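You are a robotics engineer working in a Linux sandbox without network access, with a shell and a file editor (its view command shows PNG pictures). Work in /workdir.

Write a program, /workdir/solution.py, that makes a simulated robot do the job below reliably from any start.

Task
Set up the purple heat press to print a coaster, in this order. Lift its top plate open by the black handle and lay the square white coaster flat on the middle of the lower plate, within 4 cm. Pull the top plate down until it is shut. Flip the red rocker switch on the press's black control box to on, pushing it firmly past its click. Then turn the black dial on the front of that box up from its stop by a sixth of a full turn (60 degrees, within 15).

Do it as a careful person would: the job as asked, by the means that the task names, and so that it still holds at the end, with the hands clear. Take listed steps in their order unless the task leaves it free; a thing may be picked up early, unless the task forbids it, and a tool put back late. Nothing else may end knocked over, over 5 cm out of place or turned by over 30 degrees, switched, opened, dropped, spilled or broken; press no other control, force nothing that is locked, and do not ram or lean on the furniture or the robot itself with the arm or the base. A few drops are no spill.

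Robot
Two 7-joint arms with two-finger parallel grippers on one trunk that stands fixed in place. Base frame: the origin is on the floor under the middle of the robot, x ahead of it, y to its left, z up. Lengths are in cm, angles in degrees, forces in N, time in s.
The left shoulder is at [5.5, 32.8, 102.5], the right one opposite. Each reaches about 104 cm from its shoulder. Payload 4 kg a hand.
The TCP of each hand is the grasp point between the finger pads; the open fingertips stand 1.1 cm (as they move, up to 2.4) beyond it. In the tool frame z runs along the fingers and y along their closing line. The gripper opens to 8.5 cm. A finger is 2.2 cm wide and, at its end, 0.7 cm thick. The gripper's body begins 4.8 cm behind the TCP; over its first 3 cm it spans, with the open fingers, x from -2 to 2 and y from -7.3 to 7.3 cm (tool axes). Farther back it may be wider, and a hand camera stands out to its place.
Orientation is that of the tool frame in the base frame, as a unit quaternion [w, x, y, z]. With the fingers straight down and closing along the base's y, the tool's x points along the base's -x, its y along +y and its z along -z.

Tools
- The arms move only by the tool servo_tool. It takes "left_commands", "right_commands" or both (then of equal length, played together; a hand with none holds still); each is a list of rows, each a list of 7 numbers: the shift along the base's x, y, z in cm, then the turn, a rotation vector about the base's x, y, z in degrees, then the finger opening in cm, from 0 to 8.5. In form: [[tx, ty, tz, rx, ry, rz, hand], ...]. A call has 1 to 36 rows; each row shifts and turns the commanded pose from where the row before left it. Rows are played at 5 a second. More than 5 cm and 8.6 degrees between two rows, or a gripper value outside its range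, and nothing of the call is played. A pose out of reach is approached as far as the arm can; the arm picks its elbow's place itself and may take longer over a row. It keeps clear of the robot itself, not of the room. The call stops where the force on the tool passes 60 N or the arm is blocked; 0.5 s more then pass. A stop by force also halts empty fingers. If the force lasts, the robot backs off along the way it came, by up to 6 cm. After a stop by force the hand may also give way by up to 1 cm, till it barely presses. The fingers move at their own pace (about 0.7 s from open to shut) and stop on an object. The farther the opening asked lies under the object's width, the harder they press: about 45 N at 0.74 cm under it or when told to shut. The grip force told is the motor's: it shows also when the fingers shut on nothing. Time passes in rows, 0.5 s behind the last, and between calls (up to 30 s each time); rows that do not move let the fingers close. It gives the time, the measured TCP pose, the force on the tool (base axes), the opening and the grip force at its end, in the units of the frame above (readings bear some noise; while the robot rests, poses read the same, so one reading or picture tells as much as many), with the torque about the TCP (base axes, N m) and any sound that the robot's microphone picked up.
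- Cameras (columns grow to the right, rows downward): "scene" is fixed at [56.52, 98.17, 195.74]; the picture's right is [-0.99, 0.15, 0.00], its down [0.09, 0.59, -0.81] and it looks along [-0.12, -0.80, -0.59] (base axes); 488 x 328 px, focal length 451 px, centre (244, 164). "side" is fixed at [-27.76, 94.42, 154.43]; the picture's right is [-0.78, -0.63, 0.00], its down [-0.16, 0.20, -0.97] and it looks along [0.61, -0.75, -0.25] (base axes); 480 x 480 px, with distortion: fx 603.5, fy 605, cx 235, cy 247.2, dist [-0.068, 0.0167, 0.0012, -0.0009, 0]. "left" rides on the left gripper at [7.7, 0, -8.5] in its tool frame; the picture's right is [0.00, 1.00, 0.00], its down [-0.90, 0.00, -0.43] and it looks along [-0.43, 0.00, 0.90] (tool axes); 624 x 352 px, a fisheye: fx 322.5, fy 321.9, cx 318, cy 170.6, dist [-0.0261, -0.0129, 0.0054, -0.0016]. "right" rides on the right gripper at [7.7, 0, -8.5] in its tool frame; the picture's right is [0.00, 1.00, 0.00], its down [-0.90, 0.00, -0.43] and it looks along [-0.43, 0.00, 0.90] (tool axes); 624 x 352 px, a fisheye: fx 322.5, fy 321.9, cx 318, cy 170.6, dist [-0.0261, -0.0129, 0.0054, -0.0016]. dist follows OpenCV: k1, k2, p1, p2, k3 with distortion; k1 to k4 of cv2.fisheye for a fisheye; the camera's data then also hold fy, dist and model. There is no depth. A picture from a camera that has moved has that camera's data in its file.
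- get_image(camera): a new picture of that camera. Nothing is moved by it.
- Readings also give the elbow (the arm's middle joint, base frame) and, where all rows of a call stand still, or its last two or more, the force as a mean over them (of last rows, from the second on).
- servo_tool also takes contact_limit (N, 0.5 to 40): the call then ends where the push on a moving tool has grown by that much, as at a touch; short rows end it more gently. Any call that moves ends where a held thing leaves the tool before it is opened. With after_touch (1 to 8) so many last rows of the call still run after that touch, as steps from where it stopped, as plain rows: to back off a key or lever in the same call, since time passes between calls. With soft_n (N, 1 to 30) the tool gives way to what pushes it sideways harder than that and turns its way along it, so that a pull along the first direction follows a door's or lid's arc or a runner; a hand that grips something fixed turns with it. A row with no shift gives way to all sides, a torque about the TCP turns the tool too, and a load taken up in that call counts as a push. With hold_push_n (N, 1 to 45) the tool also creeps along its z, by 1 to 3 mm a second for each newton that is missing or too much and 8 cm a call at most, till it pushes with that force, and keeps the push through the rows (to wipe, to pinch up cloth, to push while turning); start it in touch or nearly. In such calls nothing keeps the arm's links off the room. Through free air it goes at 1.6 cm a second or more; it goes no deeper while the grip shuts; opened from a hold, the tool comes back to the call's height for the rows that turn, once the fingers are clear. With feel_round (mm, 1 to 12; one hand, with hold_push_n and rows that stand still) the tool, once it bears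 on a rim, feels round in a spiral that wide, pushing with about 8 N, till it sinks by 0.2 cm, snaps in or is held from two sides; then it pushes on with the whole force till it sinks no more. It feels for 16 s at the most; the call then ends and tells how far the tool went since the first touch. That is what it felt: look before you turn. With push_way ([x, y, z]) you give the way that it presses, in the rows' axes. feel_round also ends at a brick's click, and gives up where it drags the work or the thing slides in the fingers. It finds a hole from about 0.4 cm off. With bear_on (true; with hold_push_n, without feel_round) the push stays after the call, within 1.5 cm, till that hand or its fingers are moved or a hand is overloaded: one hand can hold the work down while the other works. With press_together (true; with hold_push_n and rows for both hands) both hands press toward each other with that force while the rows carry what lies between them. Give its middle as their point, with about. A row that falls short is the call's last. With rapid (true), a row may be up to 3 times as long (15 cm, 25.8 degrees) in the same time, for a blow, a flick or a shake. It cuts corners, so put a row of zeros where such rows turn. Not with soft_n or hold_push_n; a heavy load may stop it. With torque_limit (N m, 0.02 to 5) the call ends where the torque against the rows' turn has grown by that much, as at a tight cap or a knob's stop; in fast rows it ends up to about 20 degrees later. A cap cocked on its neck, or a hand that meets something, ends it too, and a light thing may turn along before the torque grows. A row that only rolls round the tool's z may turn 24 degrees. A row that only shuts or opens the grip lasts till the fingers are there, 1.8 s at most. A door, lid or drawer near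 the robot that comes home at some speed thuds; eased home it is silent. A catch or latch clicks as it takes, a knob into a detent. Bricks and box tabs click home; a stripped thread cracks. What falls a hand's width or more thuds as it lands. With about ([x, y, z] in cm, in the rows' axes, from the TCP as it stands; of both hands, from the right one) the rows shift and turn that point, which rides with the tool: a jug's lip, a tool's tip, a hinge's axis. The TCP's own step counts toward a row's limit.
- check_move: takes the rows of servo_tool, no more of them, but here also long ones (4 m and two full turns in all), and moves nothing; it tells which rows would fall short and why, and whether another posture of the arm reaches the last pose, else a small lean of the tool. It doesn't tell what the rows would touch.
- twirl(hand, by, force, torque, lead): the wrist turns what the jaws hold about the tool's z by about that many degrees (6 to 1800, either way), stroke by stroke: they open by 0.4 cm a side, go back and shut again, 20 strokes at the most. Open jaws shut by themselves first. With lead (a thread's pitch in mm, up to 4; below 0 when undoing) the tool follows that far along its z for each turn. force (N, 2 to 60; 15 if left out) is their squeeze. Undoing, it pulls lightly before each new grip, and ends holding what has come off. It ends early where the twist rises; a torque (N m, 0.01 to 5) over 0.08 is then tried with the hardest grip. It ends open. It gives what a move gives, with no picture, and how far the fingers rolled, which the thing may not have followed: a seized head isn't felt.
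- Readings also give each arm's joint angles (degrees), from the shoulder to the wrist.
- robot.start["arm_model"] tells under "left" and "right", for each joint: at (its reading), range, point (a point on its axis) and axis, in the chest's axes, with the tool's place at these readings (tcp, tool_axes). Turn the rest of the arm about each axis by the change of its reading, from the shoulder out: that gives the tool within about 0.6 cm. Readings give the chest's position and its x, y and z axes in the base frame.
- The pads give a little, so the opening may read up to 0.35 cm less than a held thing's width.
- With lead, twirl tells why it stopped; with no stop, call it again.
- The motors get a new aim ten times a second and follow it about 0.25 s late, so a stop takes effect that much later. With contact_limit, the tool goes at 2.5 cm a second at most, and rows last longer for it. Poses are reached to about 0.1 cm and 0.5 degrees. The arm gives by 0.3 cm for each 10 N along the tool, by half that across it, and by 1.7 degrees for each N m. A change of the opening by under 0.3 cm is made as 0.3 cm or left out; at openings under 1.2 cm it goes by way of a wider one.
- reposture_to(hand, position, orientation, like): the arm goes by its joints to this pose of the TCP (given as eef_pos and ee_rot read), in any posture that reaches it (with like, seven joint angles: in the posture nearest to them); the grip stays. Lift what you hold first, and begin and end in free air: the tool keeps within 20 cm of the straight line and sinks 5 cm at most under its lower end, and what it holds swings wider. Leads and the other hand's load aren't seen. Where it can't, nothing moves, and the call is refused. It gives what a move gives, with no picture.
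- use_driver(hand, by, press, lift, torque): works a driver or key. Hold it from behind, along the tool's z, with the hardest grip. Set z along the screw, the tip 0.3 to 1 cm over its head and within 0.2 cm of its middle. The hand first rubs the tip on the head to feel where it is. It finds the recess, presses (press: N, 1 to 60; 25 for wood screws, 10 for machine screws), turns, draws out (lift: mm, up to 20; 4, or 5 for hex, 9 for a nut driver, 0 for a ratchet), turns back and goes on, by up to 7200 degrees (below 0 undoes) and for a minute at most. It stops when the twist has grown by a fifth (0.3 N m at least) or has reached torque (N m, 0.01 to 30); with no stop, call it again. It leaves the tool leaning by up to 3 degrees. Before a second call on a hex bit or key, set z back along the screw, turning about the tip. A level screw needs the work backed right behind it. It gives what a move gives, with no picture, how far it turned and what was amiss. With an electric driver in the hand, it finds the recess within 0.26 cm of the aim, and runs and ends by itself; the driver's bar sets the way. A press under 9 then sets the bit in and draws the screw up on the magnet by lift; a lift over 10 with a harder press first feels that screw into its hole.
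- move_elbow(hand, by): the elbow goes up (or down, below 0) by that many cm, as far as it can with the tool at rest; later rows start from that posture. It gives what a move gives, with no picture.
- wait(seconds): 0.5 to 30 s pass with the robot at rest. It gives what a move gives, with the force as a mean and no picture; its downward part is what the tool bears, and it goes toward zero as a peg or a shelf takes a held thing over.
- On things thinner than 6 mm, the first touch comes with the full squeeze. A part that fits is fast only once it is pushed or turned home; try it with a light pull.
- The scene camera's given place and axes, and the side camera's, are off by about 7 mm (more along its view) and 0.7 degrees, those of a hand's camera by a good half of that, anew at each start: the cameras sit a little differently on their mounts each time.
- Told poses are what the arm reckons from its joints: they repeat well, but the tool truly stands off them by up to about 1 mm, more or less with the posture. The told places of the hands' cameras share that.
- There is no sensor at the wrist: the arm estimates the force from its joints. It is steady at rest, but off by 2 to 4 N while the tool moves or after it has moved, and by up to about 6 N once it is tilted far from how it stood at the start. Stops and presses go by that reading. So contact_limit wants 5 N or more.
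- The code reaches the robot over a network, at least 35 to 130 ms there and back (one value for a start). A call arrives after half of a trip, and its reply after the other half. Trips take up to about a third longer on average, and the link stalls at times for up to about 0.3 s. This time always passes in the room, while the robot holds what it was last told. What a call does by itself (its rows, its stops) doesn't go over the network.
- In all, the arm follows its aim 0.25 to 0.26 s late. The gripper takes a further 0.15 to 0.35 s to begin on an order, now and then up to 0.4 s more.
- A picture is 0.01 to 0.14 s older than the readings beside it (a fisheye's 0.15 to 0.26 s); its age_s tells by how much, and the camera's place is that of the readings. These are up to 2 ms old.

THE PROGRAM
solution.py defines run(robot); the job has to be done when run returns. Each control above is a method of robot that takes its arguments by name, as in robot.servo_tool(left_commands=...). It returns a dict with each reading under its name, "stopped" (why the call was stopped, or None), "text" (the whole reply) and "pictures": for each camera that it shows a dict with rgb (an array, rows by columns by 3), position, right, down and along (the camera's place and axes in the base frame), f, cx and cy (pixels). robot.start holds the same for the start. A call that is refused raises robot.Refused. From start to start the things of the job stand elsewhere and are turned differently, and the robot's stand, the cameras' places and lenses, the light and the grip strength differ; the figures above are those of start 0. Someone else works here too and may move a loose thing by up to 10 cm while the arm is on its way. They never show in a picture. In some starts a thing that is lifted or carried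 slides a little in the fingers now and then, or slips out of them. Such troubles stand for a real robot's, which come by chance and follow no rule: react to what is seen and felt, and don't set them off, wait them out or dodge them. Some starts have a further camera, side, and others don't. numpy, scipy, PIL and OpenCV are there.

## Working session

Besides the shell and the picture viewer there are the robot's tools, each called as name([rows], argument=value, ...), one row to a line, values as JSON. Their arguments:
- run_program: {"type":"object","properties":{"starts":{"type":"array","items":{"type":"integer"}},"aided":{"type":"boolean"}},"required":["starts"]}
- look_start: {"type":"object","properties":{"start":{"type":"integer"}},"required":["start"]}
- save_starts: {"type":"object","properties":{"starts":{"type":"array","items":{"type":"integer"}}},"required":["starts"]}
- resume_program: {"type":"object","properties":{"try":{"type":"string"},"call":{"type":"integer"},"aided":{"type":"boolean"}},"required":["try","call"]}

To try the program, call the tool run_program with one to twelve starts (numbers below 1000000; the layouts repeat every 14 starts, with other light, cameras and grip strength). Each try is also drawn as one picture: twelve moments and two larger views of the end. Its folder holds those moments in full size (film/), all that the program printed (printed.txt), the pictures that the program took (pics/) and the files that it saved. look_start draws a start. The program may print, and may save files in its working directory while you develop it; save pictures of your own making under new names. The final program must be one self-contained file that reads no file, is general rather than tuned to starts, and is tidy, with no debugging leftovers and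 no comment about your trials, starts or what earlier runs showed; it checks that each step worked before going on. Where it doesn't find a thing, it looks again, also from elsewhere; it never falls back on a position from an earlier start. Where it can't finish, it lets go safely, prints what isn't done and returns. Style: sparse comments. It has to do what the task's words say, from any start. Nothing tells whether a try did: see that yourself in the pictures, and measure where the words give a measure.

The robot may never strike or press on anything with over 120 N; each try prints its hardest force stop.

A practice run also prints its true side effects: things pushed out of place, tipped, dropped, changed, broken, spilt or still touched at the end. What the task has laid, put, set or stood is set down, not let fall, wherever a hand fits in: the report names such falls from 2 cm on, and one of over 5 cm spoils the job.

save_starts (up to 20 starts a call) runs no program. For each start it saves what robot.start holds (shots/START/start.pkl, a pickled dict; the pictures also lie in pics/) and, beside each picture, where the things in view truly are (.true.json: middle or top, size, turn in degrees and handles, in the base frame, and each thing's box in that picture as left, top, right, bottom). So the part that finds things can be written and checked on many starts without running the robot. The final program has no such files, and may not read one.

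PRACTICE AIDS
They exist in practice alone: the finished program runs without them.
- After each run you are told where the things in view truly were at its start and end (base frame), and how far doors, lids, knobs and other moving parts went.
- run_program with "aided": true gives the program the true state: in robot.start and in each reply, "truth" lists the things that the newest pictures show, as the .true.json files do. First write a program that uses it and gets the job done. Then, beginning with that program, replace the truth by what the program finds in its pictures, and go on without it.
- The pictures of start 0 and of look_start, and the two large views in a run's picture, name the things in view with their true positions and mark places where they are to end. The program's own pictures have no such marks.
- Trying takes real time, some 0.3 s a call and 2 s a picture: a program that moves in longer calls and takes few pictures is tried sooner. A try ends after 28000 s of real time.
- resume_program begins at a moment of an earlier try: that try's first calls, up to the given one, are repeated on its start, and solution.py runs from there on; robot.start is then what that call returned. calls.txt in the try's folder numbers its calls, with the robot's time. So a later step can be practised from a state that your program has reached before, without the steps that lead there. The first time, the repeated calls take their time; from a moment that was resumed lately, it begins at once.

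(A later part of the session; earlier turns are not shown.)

View /workdir/view/all_scene.png

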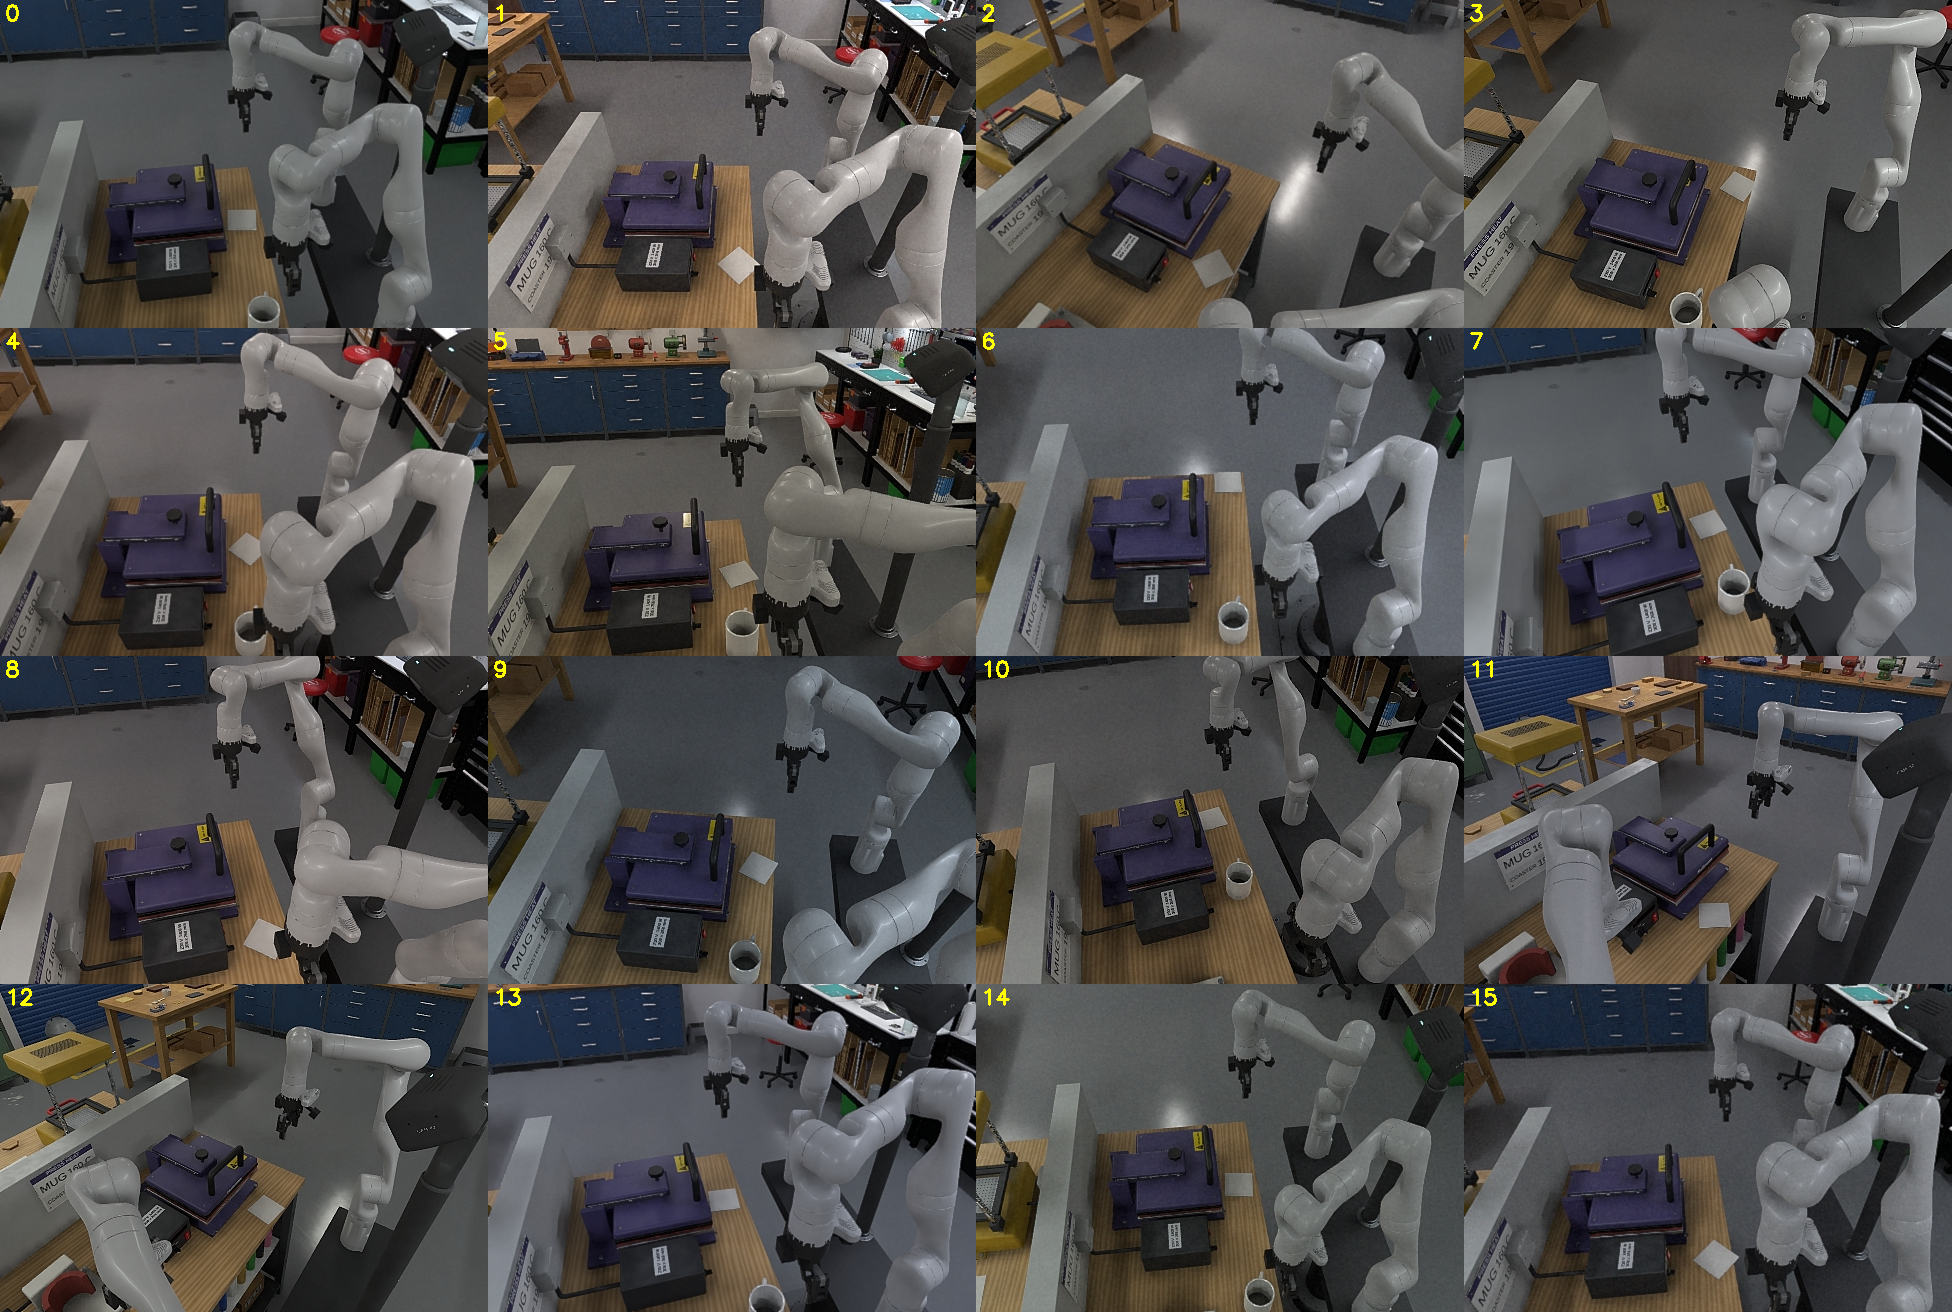

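View /workdir/view/all_right.png

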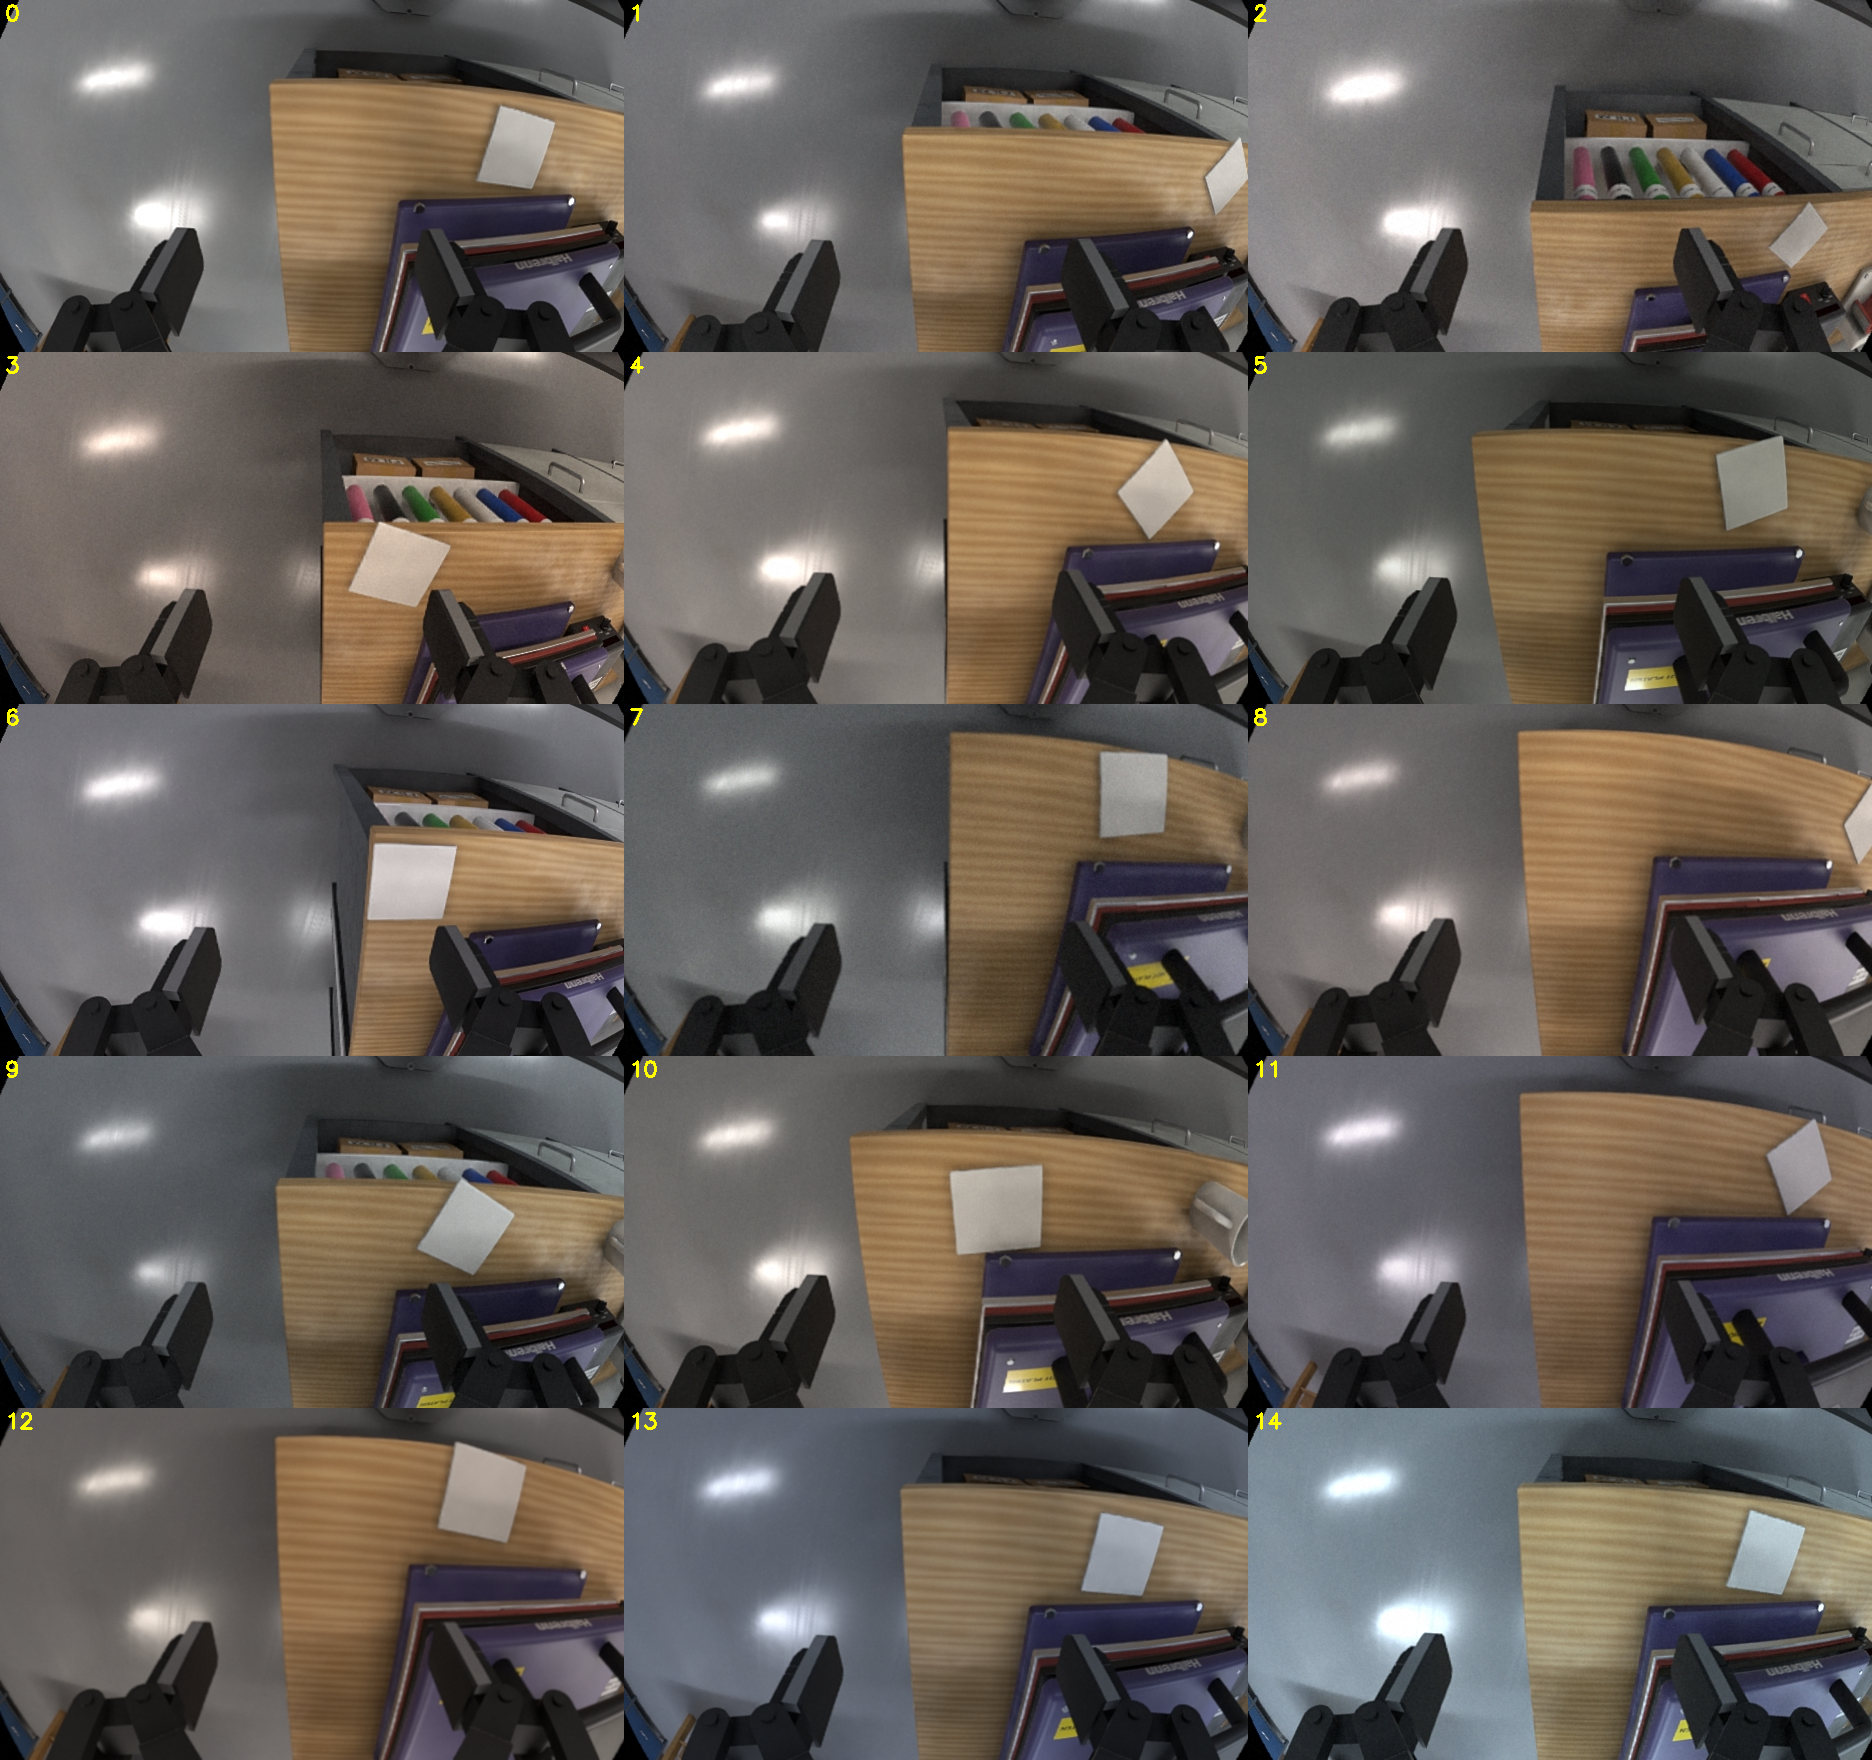

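```bash
cd /workdir; mkdir -p dev; cat > dev/lib0.py <<'E'
import numpy as np, cv2, pickle
from scipy.spatial.transform import Rotation as Rot

def unit(v):
    v=np.asarray(v,float); return v/np.linalg.norm(v)
def q2R(q): return Rot.from_quat([q[1],q[2],q[3],q[0]]).as_matrix()
def R2q(R):
    x,y,z,w=Rot.from_matrix(R).as_quat(); return [w,x,y,z]
def rotv(v): return Rot.from_rotvec(np.asarray(v,float),degrees=True).as_matrix()
def frame(z,x):
    z=unit(z); x=np.asarray(x,float); x=unit(x-z*(x@z)); return np.column_stack([x,np.cross(z,x),z])
DOWN=frame([0,0,-1],[-1,0,0])
CAMP=np.array([7.7,0,-8.5])
CAMR=np.column_stack([[0,1,0],unit([-0.9023,0,-0.4312]),unit([-0.4312,0,0.9023])])
def cam_pose(eye,target,down):
    a=unit(np.asarray(target,float)-eye); d=np.asarray(down,float); d=unit(d-a*(d@a))
    R=np.column_stack([np.cross(d,a),d,a])@CAMR.T
    return np.asarray(eye,float)-R@CAMP,R

class Arm:
    def __init__(s,robot,name,st):
        s.r,s.n,s.st=robot,name,st
        s.open=st['last'][name+'_grip_width']; s.open=min(s.open,8.5)
    @property
    def p(s): return np.array(s.st['last'][s.n+'_eef_pos'])
    @property
    def R(s): return q2R(s.st['last'][s.n+'_ee_rot'])
    @property
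    def f(s): return np.array(s.st['last'][s.n+'_contact_force'])
    @property
    def q(s): return np.array(s.st['last'][s.n+'_joint angles'])
    @property
    def w(s): return s.st['last'][s.n+'_grip_width']
    def rows(s,rows,**k):
        out=None
        for i in range(0,len(rows),36):
            out=s.r.servo_tool(**{s.n+'_commands':[[float(v) for v in r] for r in rows[i:i+36]]},**k)
            s.st['last']=out
            if out['stopped']: break
        return out
    def path(s,poses,step=3.,turn=7.,open=None,**k):
        if open is not None: s.open=open
        p,R=s.p,s.R; rows=[]
        for p1,R1 in poses:
            p1=np.asarray(p1,float); R1=R if R1 is None else R1
            d=p1-p; w=Rot.from_matrix(R1@R.T).as_rotvec(degrees=True)
            n=max(1,int(np.ceil(max(np.linalg.norm(d)/step,np.linalg.norm(w)/turn))))
            rows+=[[*(d/n),*(w/n),s.open]]*n
            p,R=p1,R1
        return s.rows(rows,**k)
    def go(s,p,R=None,**k): return s.path([(p,R)],**k)
    def grip(s,o):
        s.open=o; return s.rows([[0,0,0,0,0,0,o]])
    def rep(s,p,R,like=None):
        k={} if like is None else {'like':[float(v) for v in like]}
        s.st['last']=s.r.reposture_to(hand=s.n,position=[float(v) for v in p],orientation=[float(v) for v in R2q(R)],**k)
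        return s.st['last']
    def look(s): return s.r.get_image(camera=s.n)['pictures'][s.n]
    def show(s,tag=''):
        l=s.st['last']
        print(tag,s.n,'t',l['time'],'p',s.p,'z',s.R[:,2].round(2),'f',s.f,'w',s.w,'gf',l[s.n+'_gripper_force'],'q',s.q,'stop',l['stopped'], {k:v for k,v in l.items() if 'sound' in k})
E
cat dev/lib0.py > solution.py; cat >> solution.py <<'E'

def run(robot):
    st={'last':robot.start}
    L,Rr=Arm(robot,'left',st),Arm(robot,'right',st)
    def view(a,eye,tg,down=(1,0,0)):
        p,R=cam_pose(np.array(eye,float),tg,down)
        o=a.go(p,R); a.show(str(eye)); a.look()
        return o
    Rr.go([37,-33,125])
    o=view(Rr,[45,-10,145],[58,-10,100])
    print(o['text']); print(o.keys(), o['pictures'].keys())
    view(Rr,[30,-10,130],[55,-10,100])
    view(Rr,[22,-15,112],[55,-10,100],(0,0,1))
    view(Rr,[25,-30,125],[55,-10,100],(0,0,1))
    view(Rr,[50,-48,125],[63,-10,102],(0,0,1))
    view(Rr,[62,-50,108],[63,-10,102],(0,0,1))
    L.go([37,33,125])
    view(L,[35,15,120],[54,12,94])
    view(L,[33,13,107],[54,12,94])
E
```

```text
(no output)
```

run_program(starts=[0])

```text
start 0: the program ran to its end; ended at 21 s after 18 calls; force stops 0; side effects: none; picture: runs/002_start0/film.png
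truly, at the start (base frame, cm): heat press top platen middle [63.4, -10.0, 102.4], turned to -0.0 degrees (shut 0.0, open 50.0); coaster blank middle [41.6, -9.1, 90.2], turned 172.0 degrees; heat press power switch middle [53.7, 9.5, 93.8], turned to -7.0 degrees (shut -7.0, open 7.0); heat press heat dial middle [53.0, 15.2, 93.8], turned to -0.0 degrees (shut 0.0, open 120.0); mug blank middle [42.0, 30.6, 94.8], turned -90.0 degrees; mug press jaw middle [56.9, 51.3, 97.0], turned to 80.0 degrees (shut 0.0, open 80.0); mug press heat dial middle [56.0, 60.2, 93.8], turned to -0.0 degrees (shut 0.0, open 120.0); press bench middle drawer middle [51.8, 45.0, 75.3], slid to 0.0 (shut 0.0, open 37.4); press cloth middle [44.0, 70.0, 90.3], its own corners [[50.6, 63.4, 90.1], [50.7, 64.0, 90.3], [50.3, 63.9, 90.4], [49.9, 63.5, 90.6]], 27% lying open
truly, at the end (base frame, cm): heat press top platen middle [63.4, -10.0, 102.4], turned to -0.0 degrees (shut 0.0, open 50.0); coaster blank middle [41.6, -9.1, 90.2], turned 172.0 degrees; heat press power switch middle [53.7, 9.5, 93.8], turned to -7.0 degrees (shut -7.0, open 7.0); heat press heat dial middle [53.0, 15.2, 93.8], turned to -0.0 degrees (shut 0.0, open 120.0); mug blank middle [42.0, 30.6, 94.8], turned -90.0 degrees; mug press jaw middle [56.9, 51.3, 97.0], turned to 80.0 degrees (shut 0.0, open 80.0); vinyl roll middle [45.6, 5.1, 62.6], turned -92.0 degrees; press bench middle drawer middle [51.8, 45.0, 75.3], slid to 0.0 (shut 0.0, open 37.4); vinyl roll middle [45.5, -1.8, 62.6], turned -89.0 degrees
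truly, parts that move: heat press top platen turns from 0 (shut) to 50 (open) degrees: -0 at the start, -0 to -0 on the way, -0 at the end; heat press power switch turns from -7 (shut) to 7 (open) degrees: -7 at the start, -7 to -7 on the way, -7 at the end; heat press heat dial turns from 0 (shut) to 120 (open) degrees: -0 at the start, -0 to -0 on the way, -0 at the end; mug press jaw turns from 0 (shut) to 80 (open) degrees: 80 at the start, 80 to 80 on the way, 80 at the end; mug press heat dial turns from 0 (shut) to 120 (open) degrees: -0 at the start, -0 to -0 on the way, -0 at the end; press bench middle drawer slides from 0 (shut) to 374 (open) mm: 0 at the start, 0 to 0 on the way, 0 at the end
0.08, 0.06, -0.04]
left_grip_width: 8.53
left_gripper_force: 0.0
left_joint angles: [-109.4, -21.5, -76.8, 89.8, -21.1, 94.9, -148.3]
left_elbow: [10.29, 17.61, 141.39]
right_eef_pos: [39.31, -29.15, 126.77]
right_ee_rot: [-0.011, -0.013, 1.0, 0.002]
right_contact_force: [0.5, -1.3, -0.1]
right_torque: [0.25, 0.2, -0.13]
right_grip_width: 8.53
right_gripper_force: 0.1
right_joint angles: [-153.6, -9.5, -147.2, 55.7, -5.9, 117.5, -175.1]
right_elbow: [11.8, -28.2, 143.9]
right hand out of reach, approached as far as the arm can: row 2 (row 2: joint 6, 7 at its end (1 is at the shoulder); short by 1.0 cm and 2.0 degrees)
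right joints allow a turn about the tool's z of: [0.0, -350.0]
chest position: [-0.01, 0.0, 102.47]
chest axes: [[1.0, 0.0, 0.0], [0.0, 1.0, 0.0], [0.0, 0.0, 1.0]]
dict_keys(['stopped', 'text', 'time', 'left_eef_pos', 'left_ee_rot', 'left_contact_force', 'left_torque', 'left_grip_width', 'left_gripper_force', 'left_joint angles', 'left_elbow', 'right_eef_pos', 'right_ee_rot', 'right_contact_force', 'right_torque', 'right_grip_width', 'right_gripper_force', 'right_joint angles', 'right_elbow', 'right hand out of reach, approached as far as the arm can', "right joints allow a turn about the tool's z of", 'chest position', 'chest axes', 'pictures']) dict_keys([])
[30, -10, 130] right t 6.5 p [ 39.63  -9.96 123.66] z [ 0.25 -0.01 -0.97] f [-0.5 -1.   0.8] w 8.53 gf 0.1 q [ -91.8  -35.9  -65.9   64.5  -41.1  110.1 -175.4] stop None {}
[22, -15, 112] right t 8.2 p [ 37.46 -11.08 119.41] z [ 0.42  0.03 -0.91] f [ 0.1 -0.4  0.7] w 8.53 gf 0.1 q [ -84.5  -50.7  -41.2   87.9  -53.6  105.8 -154.6] stop None {}
[25, -30, 125] right t 9.9 p [ 34.03 -23.96 121.47] z [ 0.41  0.28 -0.87] f [-0.5 -1.5  0.3] w 8.53 gf 0.1 q [ -73.1  -30.5  -28.4   98.4  -44.2   99.8 -110. ] stop None {}
[50, -48, 125] right t 12.9 p [ 53.66 -37.37 122.4 ] z [ 0.18  0.53 -0.83] f [ 1.6 -1.   0.7] w 8.53 gf 0.0 q [ -51.6   29.5  -52.7   54.3  -10.    97.3 -106.7] stop None {}
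[62, -50, 108] right t 15.5 p [ 62.27 -38.61 109.62] z [ 0.02  0.83 -0.56] f [-0.2  0.4  0.4] w 8.53 gf 0.2 q [-44.9  58.6 -55.1  42.7 -11.5  99.5 -87.1] stop None {}
[35, 15, 120] left t 19.3 p [ 44.16  14.15 113.01] z [ 0.18 -0.11 -0.98] f [-0.7  1.7  0.5] w 8.53 gf 0.1 q [ -99.2  -32.8  -78.6   84.   -41.7   92.9 -166.1] stop None {}
[33, 13, 107] left t 21.3 p [ 44.1   12.86 104.01] z [ 0.54 -0.07 -0.84] f [ 0.5  1.9 -0.5] w 8.53 gf 0.1 q [ -85.1  -58.5  -55.4  116.4  -68.5   77.2 -144.8] stop None {}
```

```bash
cd /workdir; ls runs/002_start0 runs/002_start0/pics; cat runs/002_start0/calls.txt | head -30; cat > dev/sheet.py <<'E'
import sys,cv2,glob,numpy as np,os
def sheet(files,out,n=2,scale=1.0,flip=False):
    ims=[]
    for f in files:
        im=cv2.imread(f)
        if flip: im=im[::-1,::-1].copy()
        h,w=im.shape[:2]
        c=np.zeros((352,624,3),np.uint8); k=min(352/h,624/w)
        im=cv2.resize(im,(int(w*k),int(h*k))) if k!=1 else im
        c[:im.shape[0],:im.shape[1]]=im
        c=cv2.resize(c,None,fx=scale,fy=scale,interpolation=cv2.INTER_CUBIC if scale>1 else cv2.INTER_AREA)
        cv2.putText(c,os.path.basename(f)[:-4],(5,16),0,0.5,(0,255,255),1)
        ims.append(c)
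    while len(ims)%n: ims.append(np.zeros_like(ims[0]))
    cv2.imwrite(out,np.vstack([np.hstack(ims[i:i+n]) for i in range(0,len(ims),n)]))
if __name__=='__main__':
    sheet(sys.argv[4:],sys.argv[1],int(sys.argv[2]),float(sys.argv[3]))
E
python3 dev/sheet.py view/s.png 2 1.3 $(ls runs/002_start0/pics/*.png | grep -v 000_)
```

```text
runs/002_start0:
calls.txt
film
film.png
pics
printed.txt
solution.py

runs/002_start0/pics:
000_left.json
000_left.png
000_right.json
000_right.png
000_scene.json
000_scene.png
000_side.json
000_side.png
003_right.json
003_right.png
006_right.json
006_right.png
008_right.json
008_right.png
010_right.json
010_right.png
013_right.json
013_right.png
015_right.json
015_right.png
019_left.json
019_left.png
021_left.json
021_left.png
1 1.6 s servo_tool
2 4.0 s servo_tool
3 4.1 s get_image
4 6.5 s servo_tool
5 6.6 s get_image
6 8.2 s servo_tool
7 8.2 s get_image
8 9.9 s servo_tool
9 9.9 s get_image
10 12.9 s servo_tool
11 13.0 s get_image
12 15.5 s servo_tool
13 15.6 s get_image
14 17.2 s servo_tool
15 19.3 s servo_tool
16 19.4 s get_image
17 21.3 s servo_tool
18 21.4 s get_image
```

View /workdir/view/s.png

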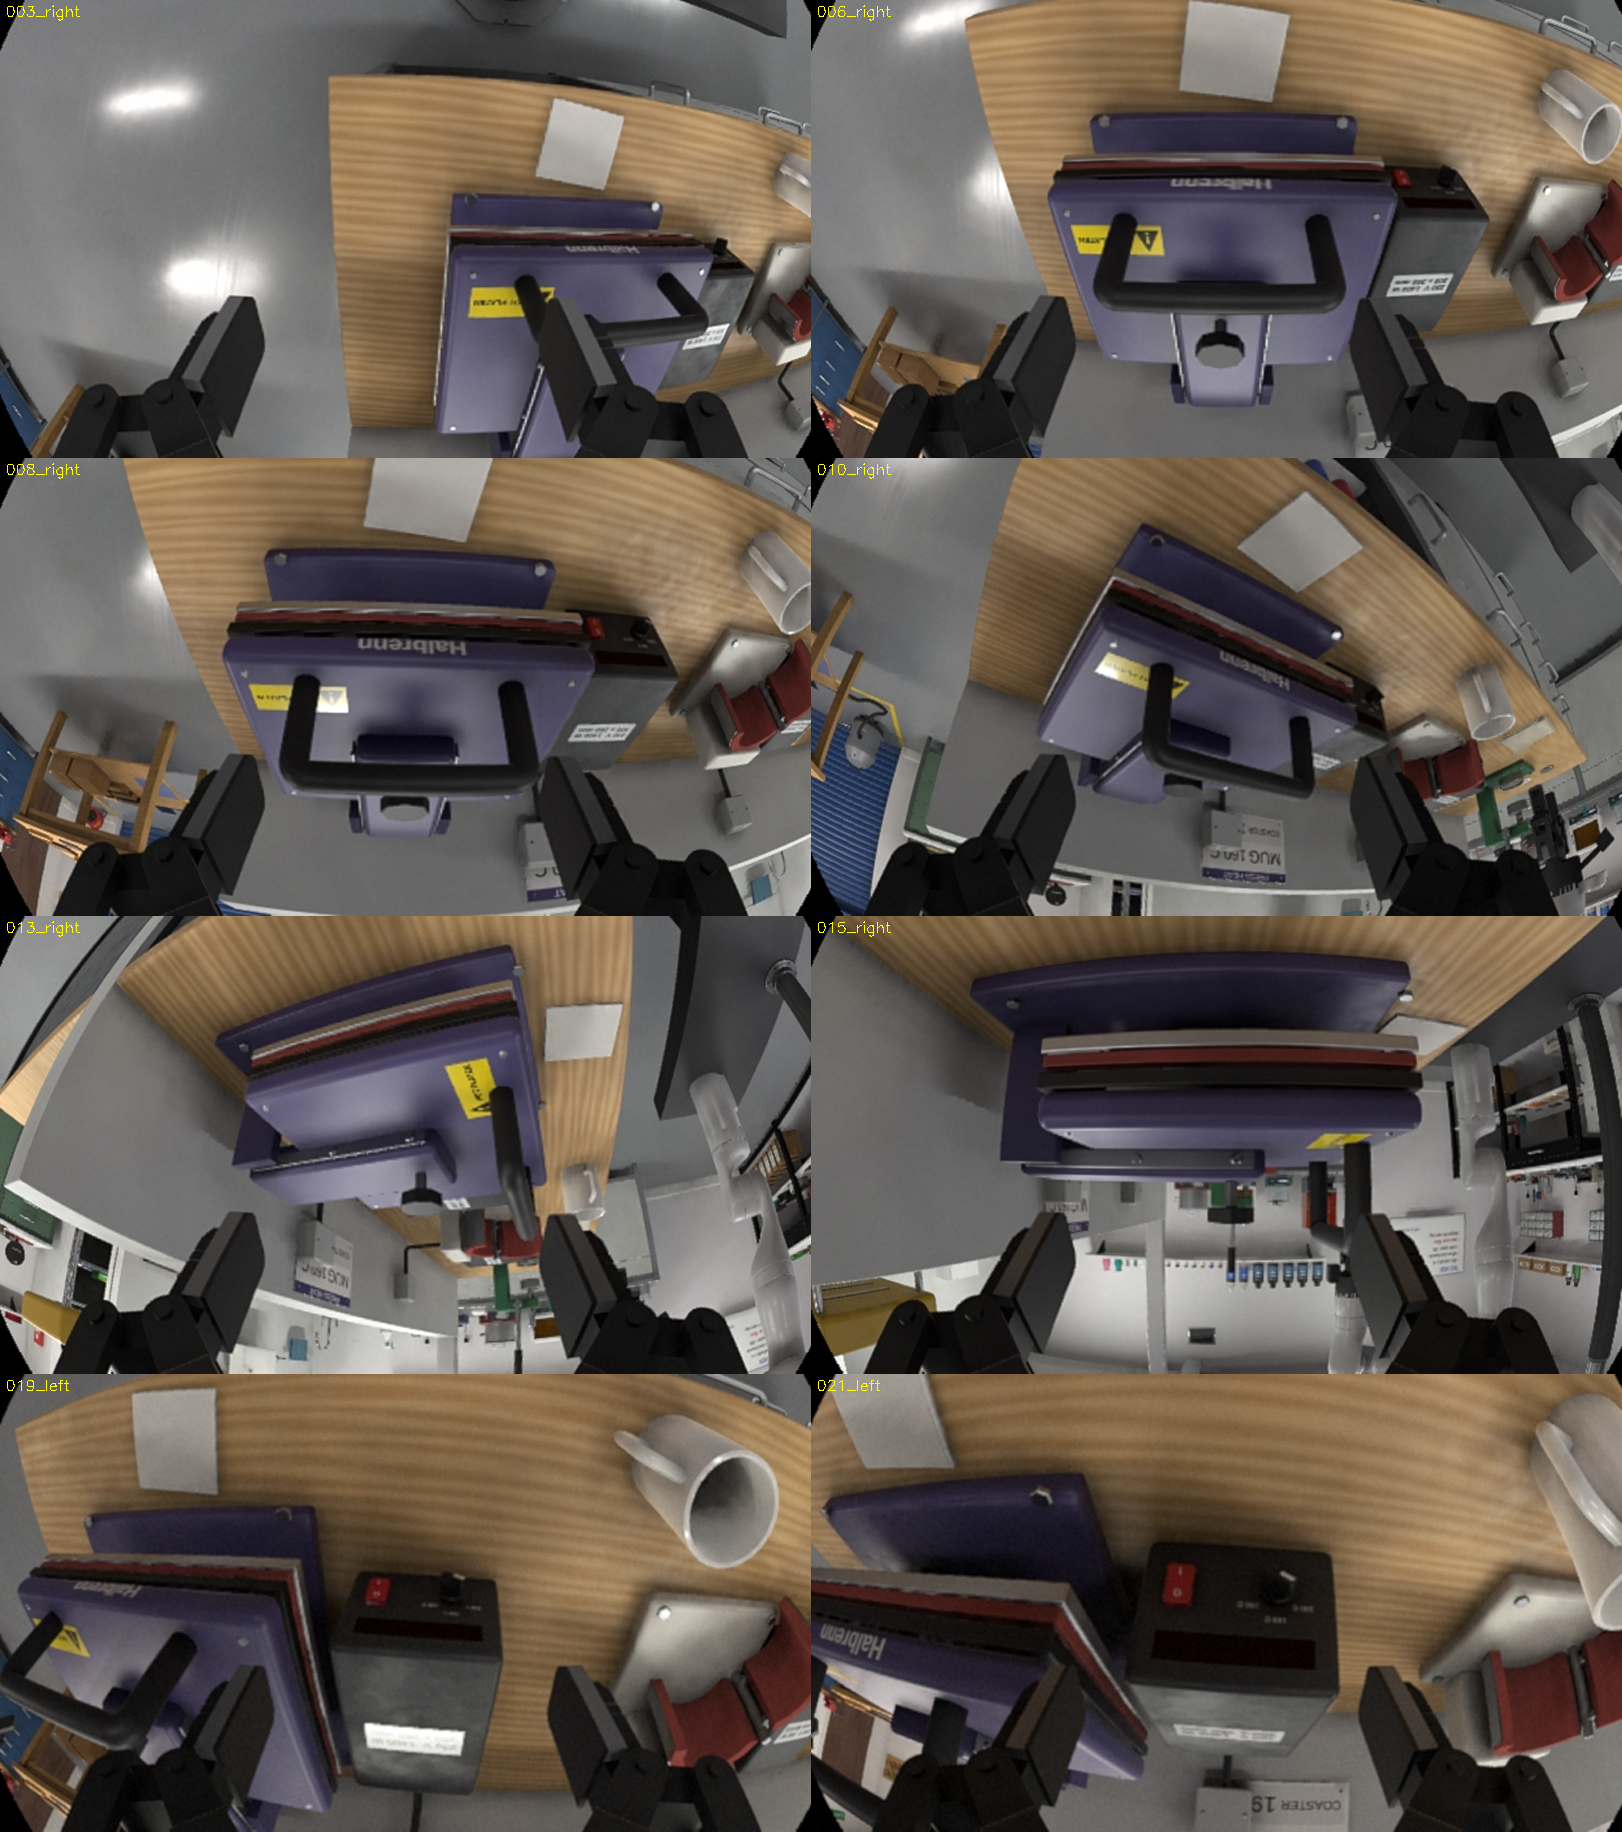

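```bash
cd /workdir; cat > dev/cam.py <<'E'
import numpy as np, cv2, json
def load(f):
    f=f[:-4] if f.endswith('.png') else f
    d=json.load(open(f+'.json'))
    for k in ('position','right','down','along'): d[k]=np.array(d[k],float)
    d['rgb']=cv2.imread(f+'.png')[:,:,::-1].copy()
    return d
def axes(c): return np.array([c['right'],c['down'],c['along']])
def project(c,P):
    P=np.asarray(P,float); q=(P-c['position'])@axes(c).T
    fy=c.get('fy',c['f'])
    if c.get('model')=='fisheye':
        r=np.hypot(q[...,0],q[...,1])+1e-12; t=np.arctan2(r,q[...,2]); k=c['dist']; t2=t*t
        s=t*(1+t2*(k[0]+t2*(k[1]+t2*(k[2]+t2*k[3]))))/r
        return np.stack([c['cx']+c['f']*s*q[...,0],c['cy']+fy*s*q[...,1]],-1)
    x,y=q[...,0]/q[...,2],q[...,1]/q[...,2]
    if 'dist' in c:
        k1,k2,p1,p2,k3=c['dist']; r2=x*x+y*y; s=1+r2*(k1+r2*(k2+r2*k3))
        x,y=x*s+2*p1*x*y+p2*(r2+2*x*x),y*s+p1*(r2+2*y*y)+2*p2*x*y
    return np.stack([c['cx']+c['f']*x,c['cy']+fy*y],-1)
def ray(c,uv):
    uv=np.asarray(uv,float); x=(uv[...,0]-c['cx'])/c['f']; y=(uv[...,1]-c['cy'])/c.get('fy',c['f'])
    if c.get('model')=='fisheye':
        rd=np.hypot(x,y)+1e-12; t=rd.copy(); k=c['dist']
        for _ in range(10):
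            t2=t*t; t=rd/(1+t2*(k[0]+t2*(k[1]+t2*(k[2]+t2*k[3]))))
        d=np.stack([np.sin(t)*x/rd,np.sin(t)*y/rd,np.cos(t)],-1)
    else:
        d=np.stack([x,y,np.ones_like(x)],-1)
    d=d@axes(c); return d/np.linalg.norm(d,axis=-1,keepdims=True)
def onplane(c,uv,z,ax=2):
    d=ray(c,uv); return c['position']+d*((z-c['position'][ax])/d[...,ax])[...,None]
def tri(obs):
    A=np.zeros((3,3));b=np.zeros(3)
    for c,uv in obs:
        d=ray(c,uv);M=np.eye(3)-np.outer(d,d);A+=M;b+=M@c['position']
    p=np.linalg.solve(A,b)
    return p.round(2),[float(np.linalg.norm(project(c,p)-uv).round(1)) for c,uv in obs]
def ortho(c,o,u,v,nu,nv,res):
    a,b=np.meshgrid(np.arange(int(nu/res))*res,np.arange(int(nv/res))*res)
    P=np.asarray(o,float)+a[...,None]*np.asarray(u,float)+b[...,None]*np.asarray(v,float)
    uv=project(c,P).astype(np.float32)
    return cv2.remap(c['rgb'],uv[...,0],uv[...,1],cv2.INTER_CUBIC)
E
cat > dev/t1.py <<'E'
import sys; sys.path.insert(0,'dev')
from cam import *
D='runs/002_start0/pics/'
C={n:load(D+n) for n in ['003_right','006_right','008_right','010_right','013_right','015_right','019_left','021_left']}
def gam(im,g=0.55): return (255*(im/255.)**g).astype(np.uint8)
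def grid(im,o,res,sx,sy,step=1):
    im=im[:,:,::-1].copy()
    h,w=im.shape[:2]
    for i in range(int(w*res/step)+1):
        x=int(round(i*step/res)); cv2.line(im,(x,0),(x,8),(0,255,255)); 
        if i%2==0: cv2.putText(im,'%g'%(o[0]+sx*i*step),(x+2,20),0,.4,(0,255,255))
    for i in range(int(h*res/step)+1):
        y=int(round(i*step/res)); cv2.line(im,(0,y),(8,y),(0,255,255))
        if i%2==0: cv2.putText(im,'%g'%(o[1]+sy*i*step),(10,y+4),0,.4,(0,255,255))
    return im
a=grid(gam(ortho(C['021_left'],[54,20,102],[0,-1,0],[0,0,-1],20,14,.025),.45),(20,102),.025,-1,-1)
b=grid(gam(ortho(C['019_left'],[54,20,102],[0,-1,0],[0,0,-1],20,14,.025),.45),(20,102),.025,-1,-1)
c=grid(gam(ortho(C['015_right'],[86,-25,114],[-1,0,0],[0,0,-1],40,26,.025)),(86,114),.025,-1,-1)
cv2.imwrite('view/s.png',np.vstack([np.hstack([a,b]),c]))
E
python3 dev/t1.py
```

```text
(no output)
```

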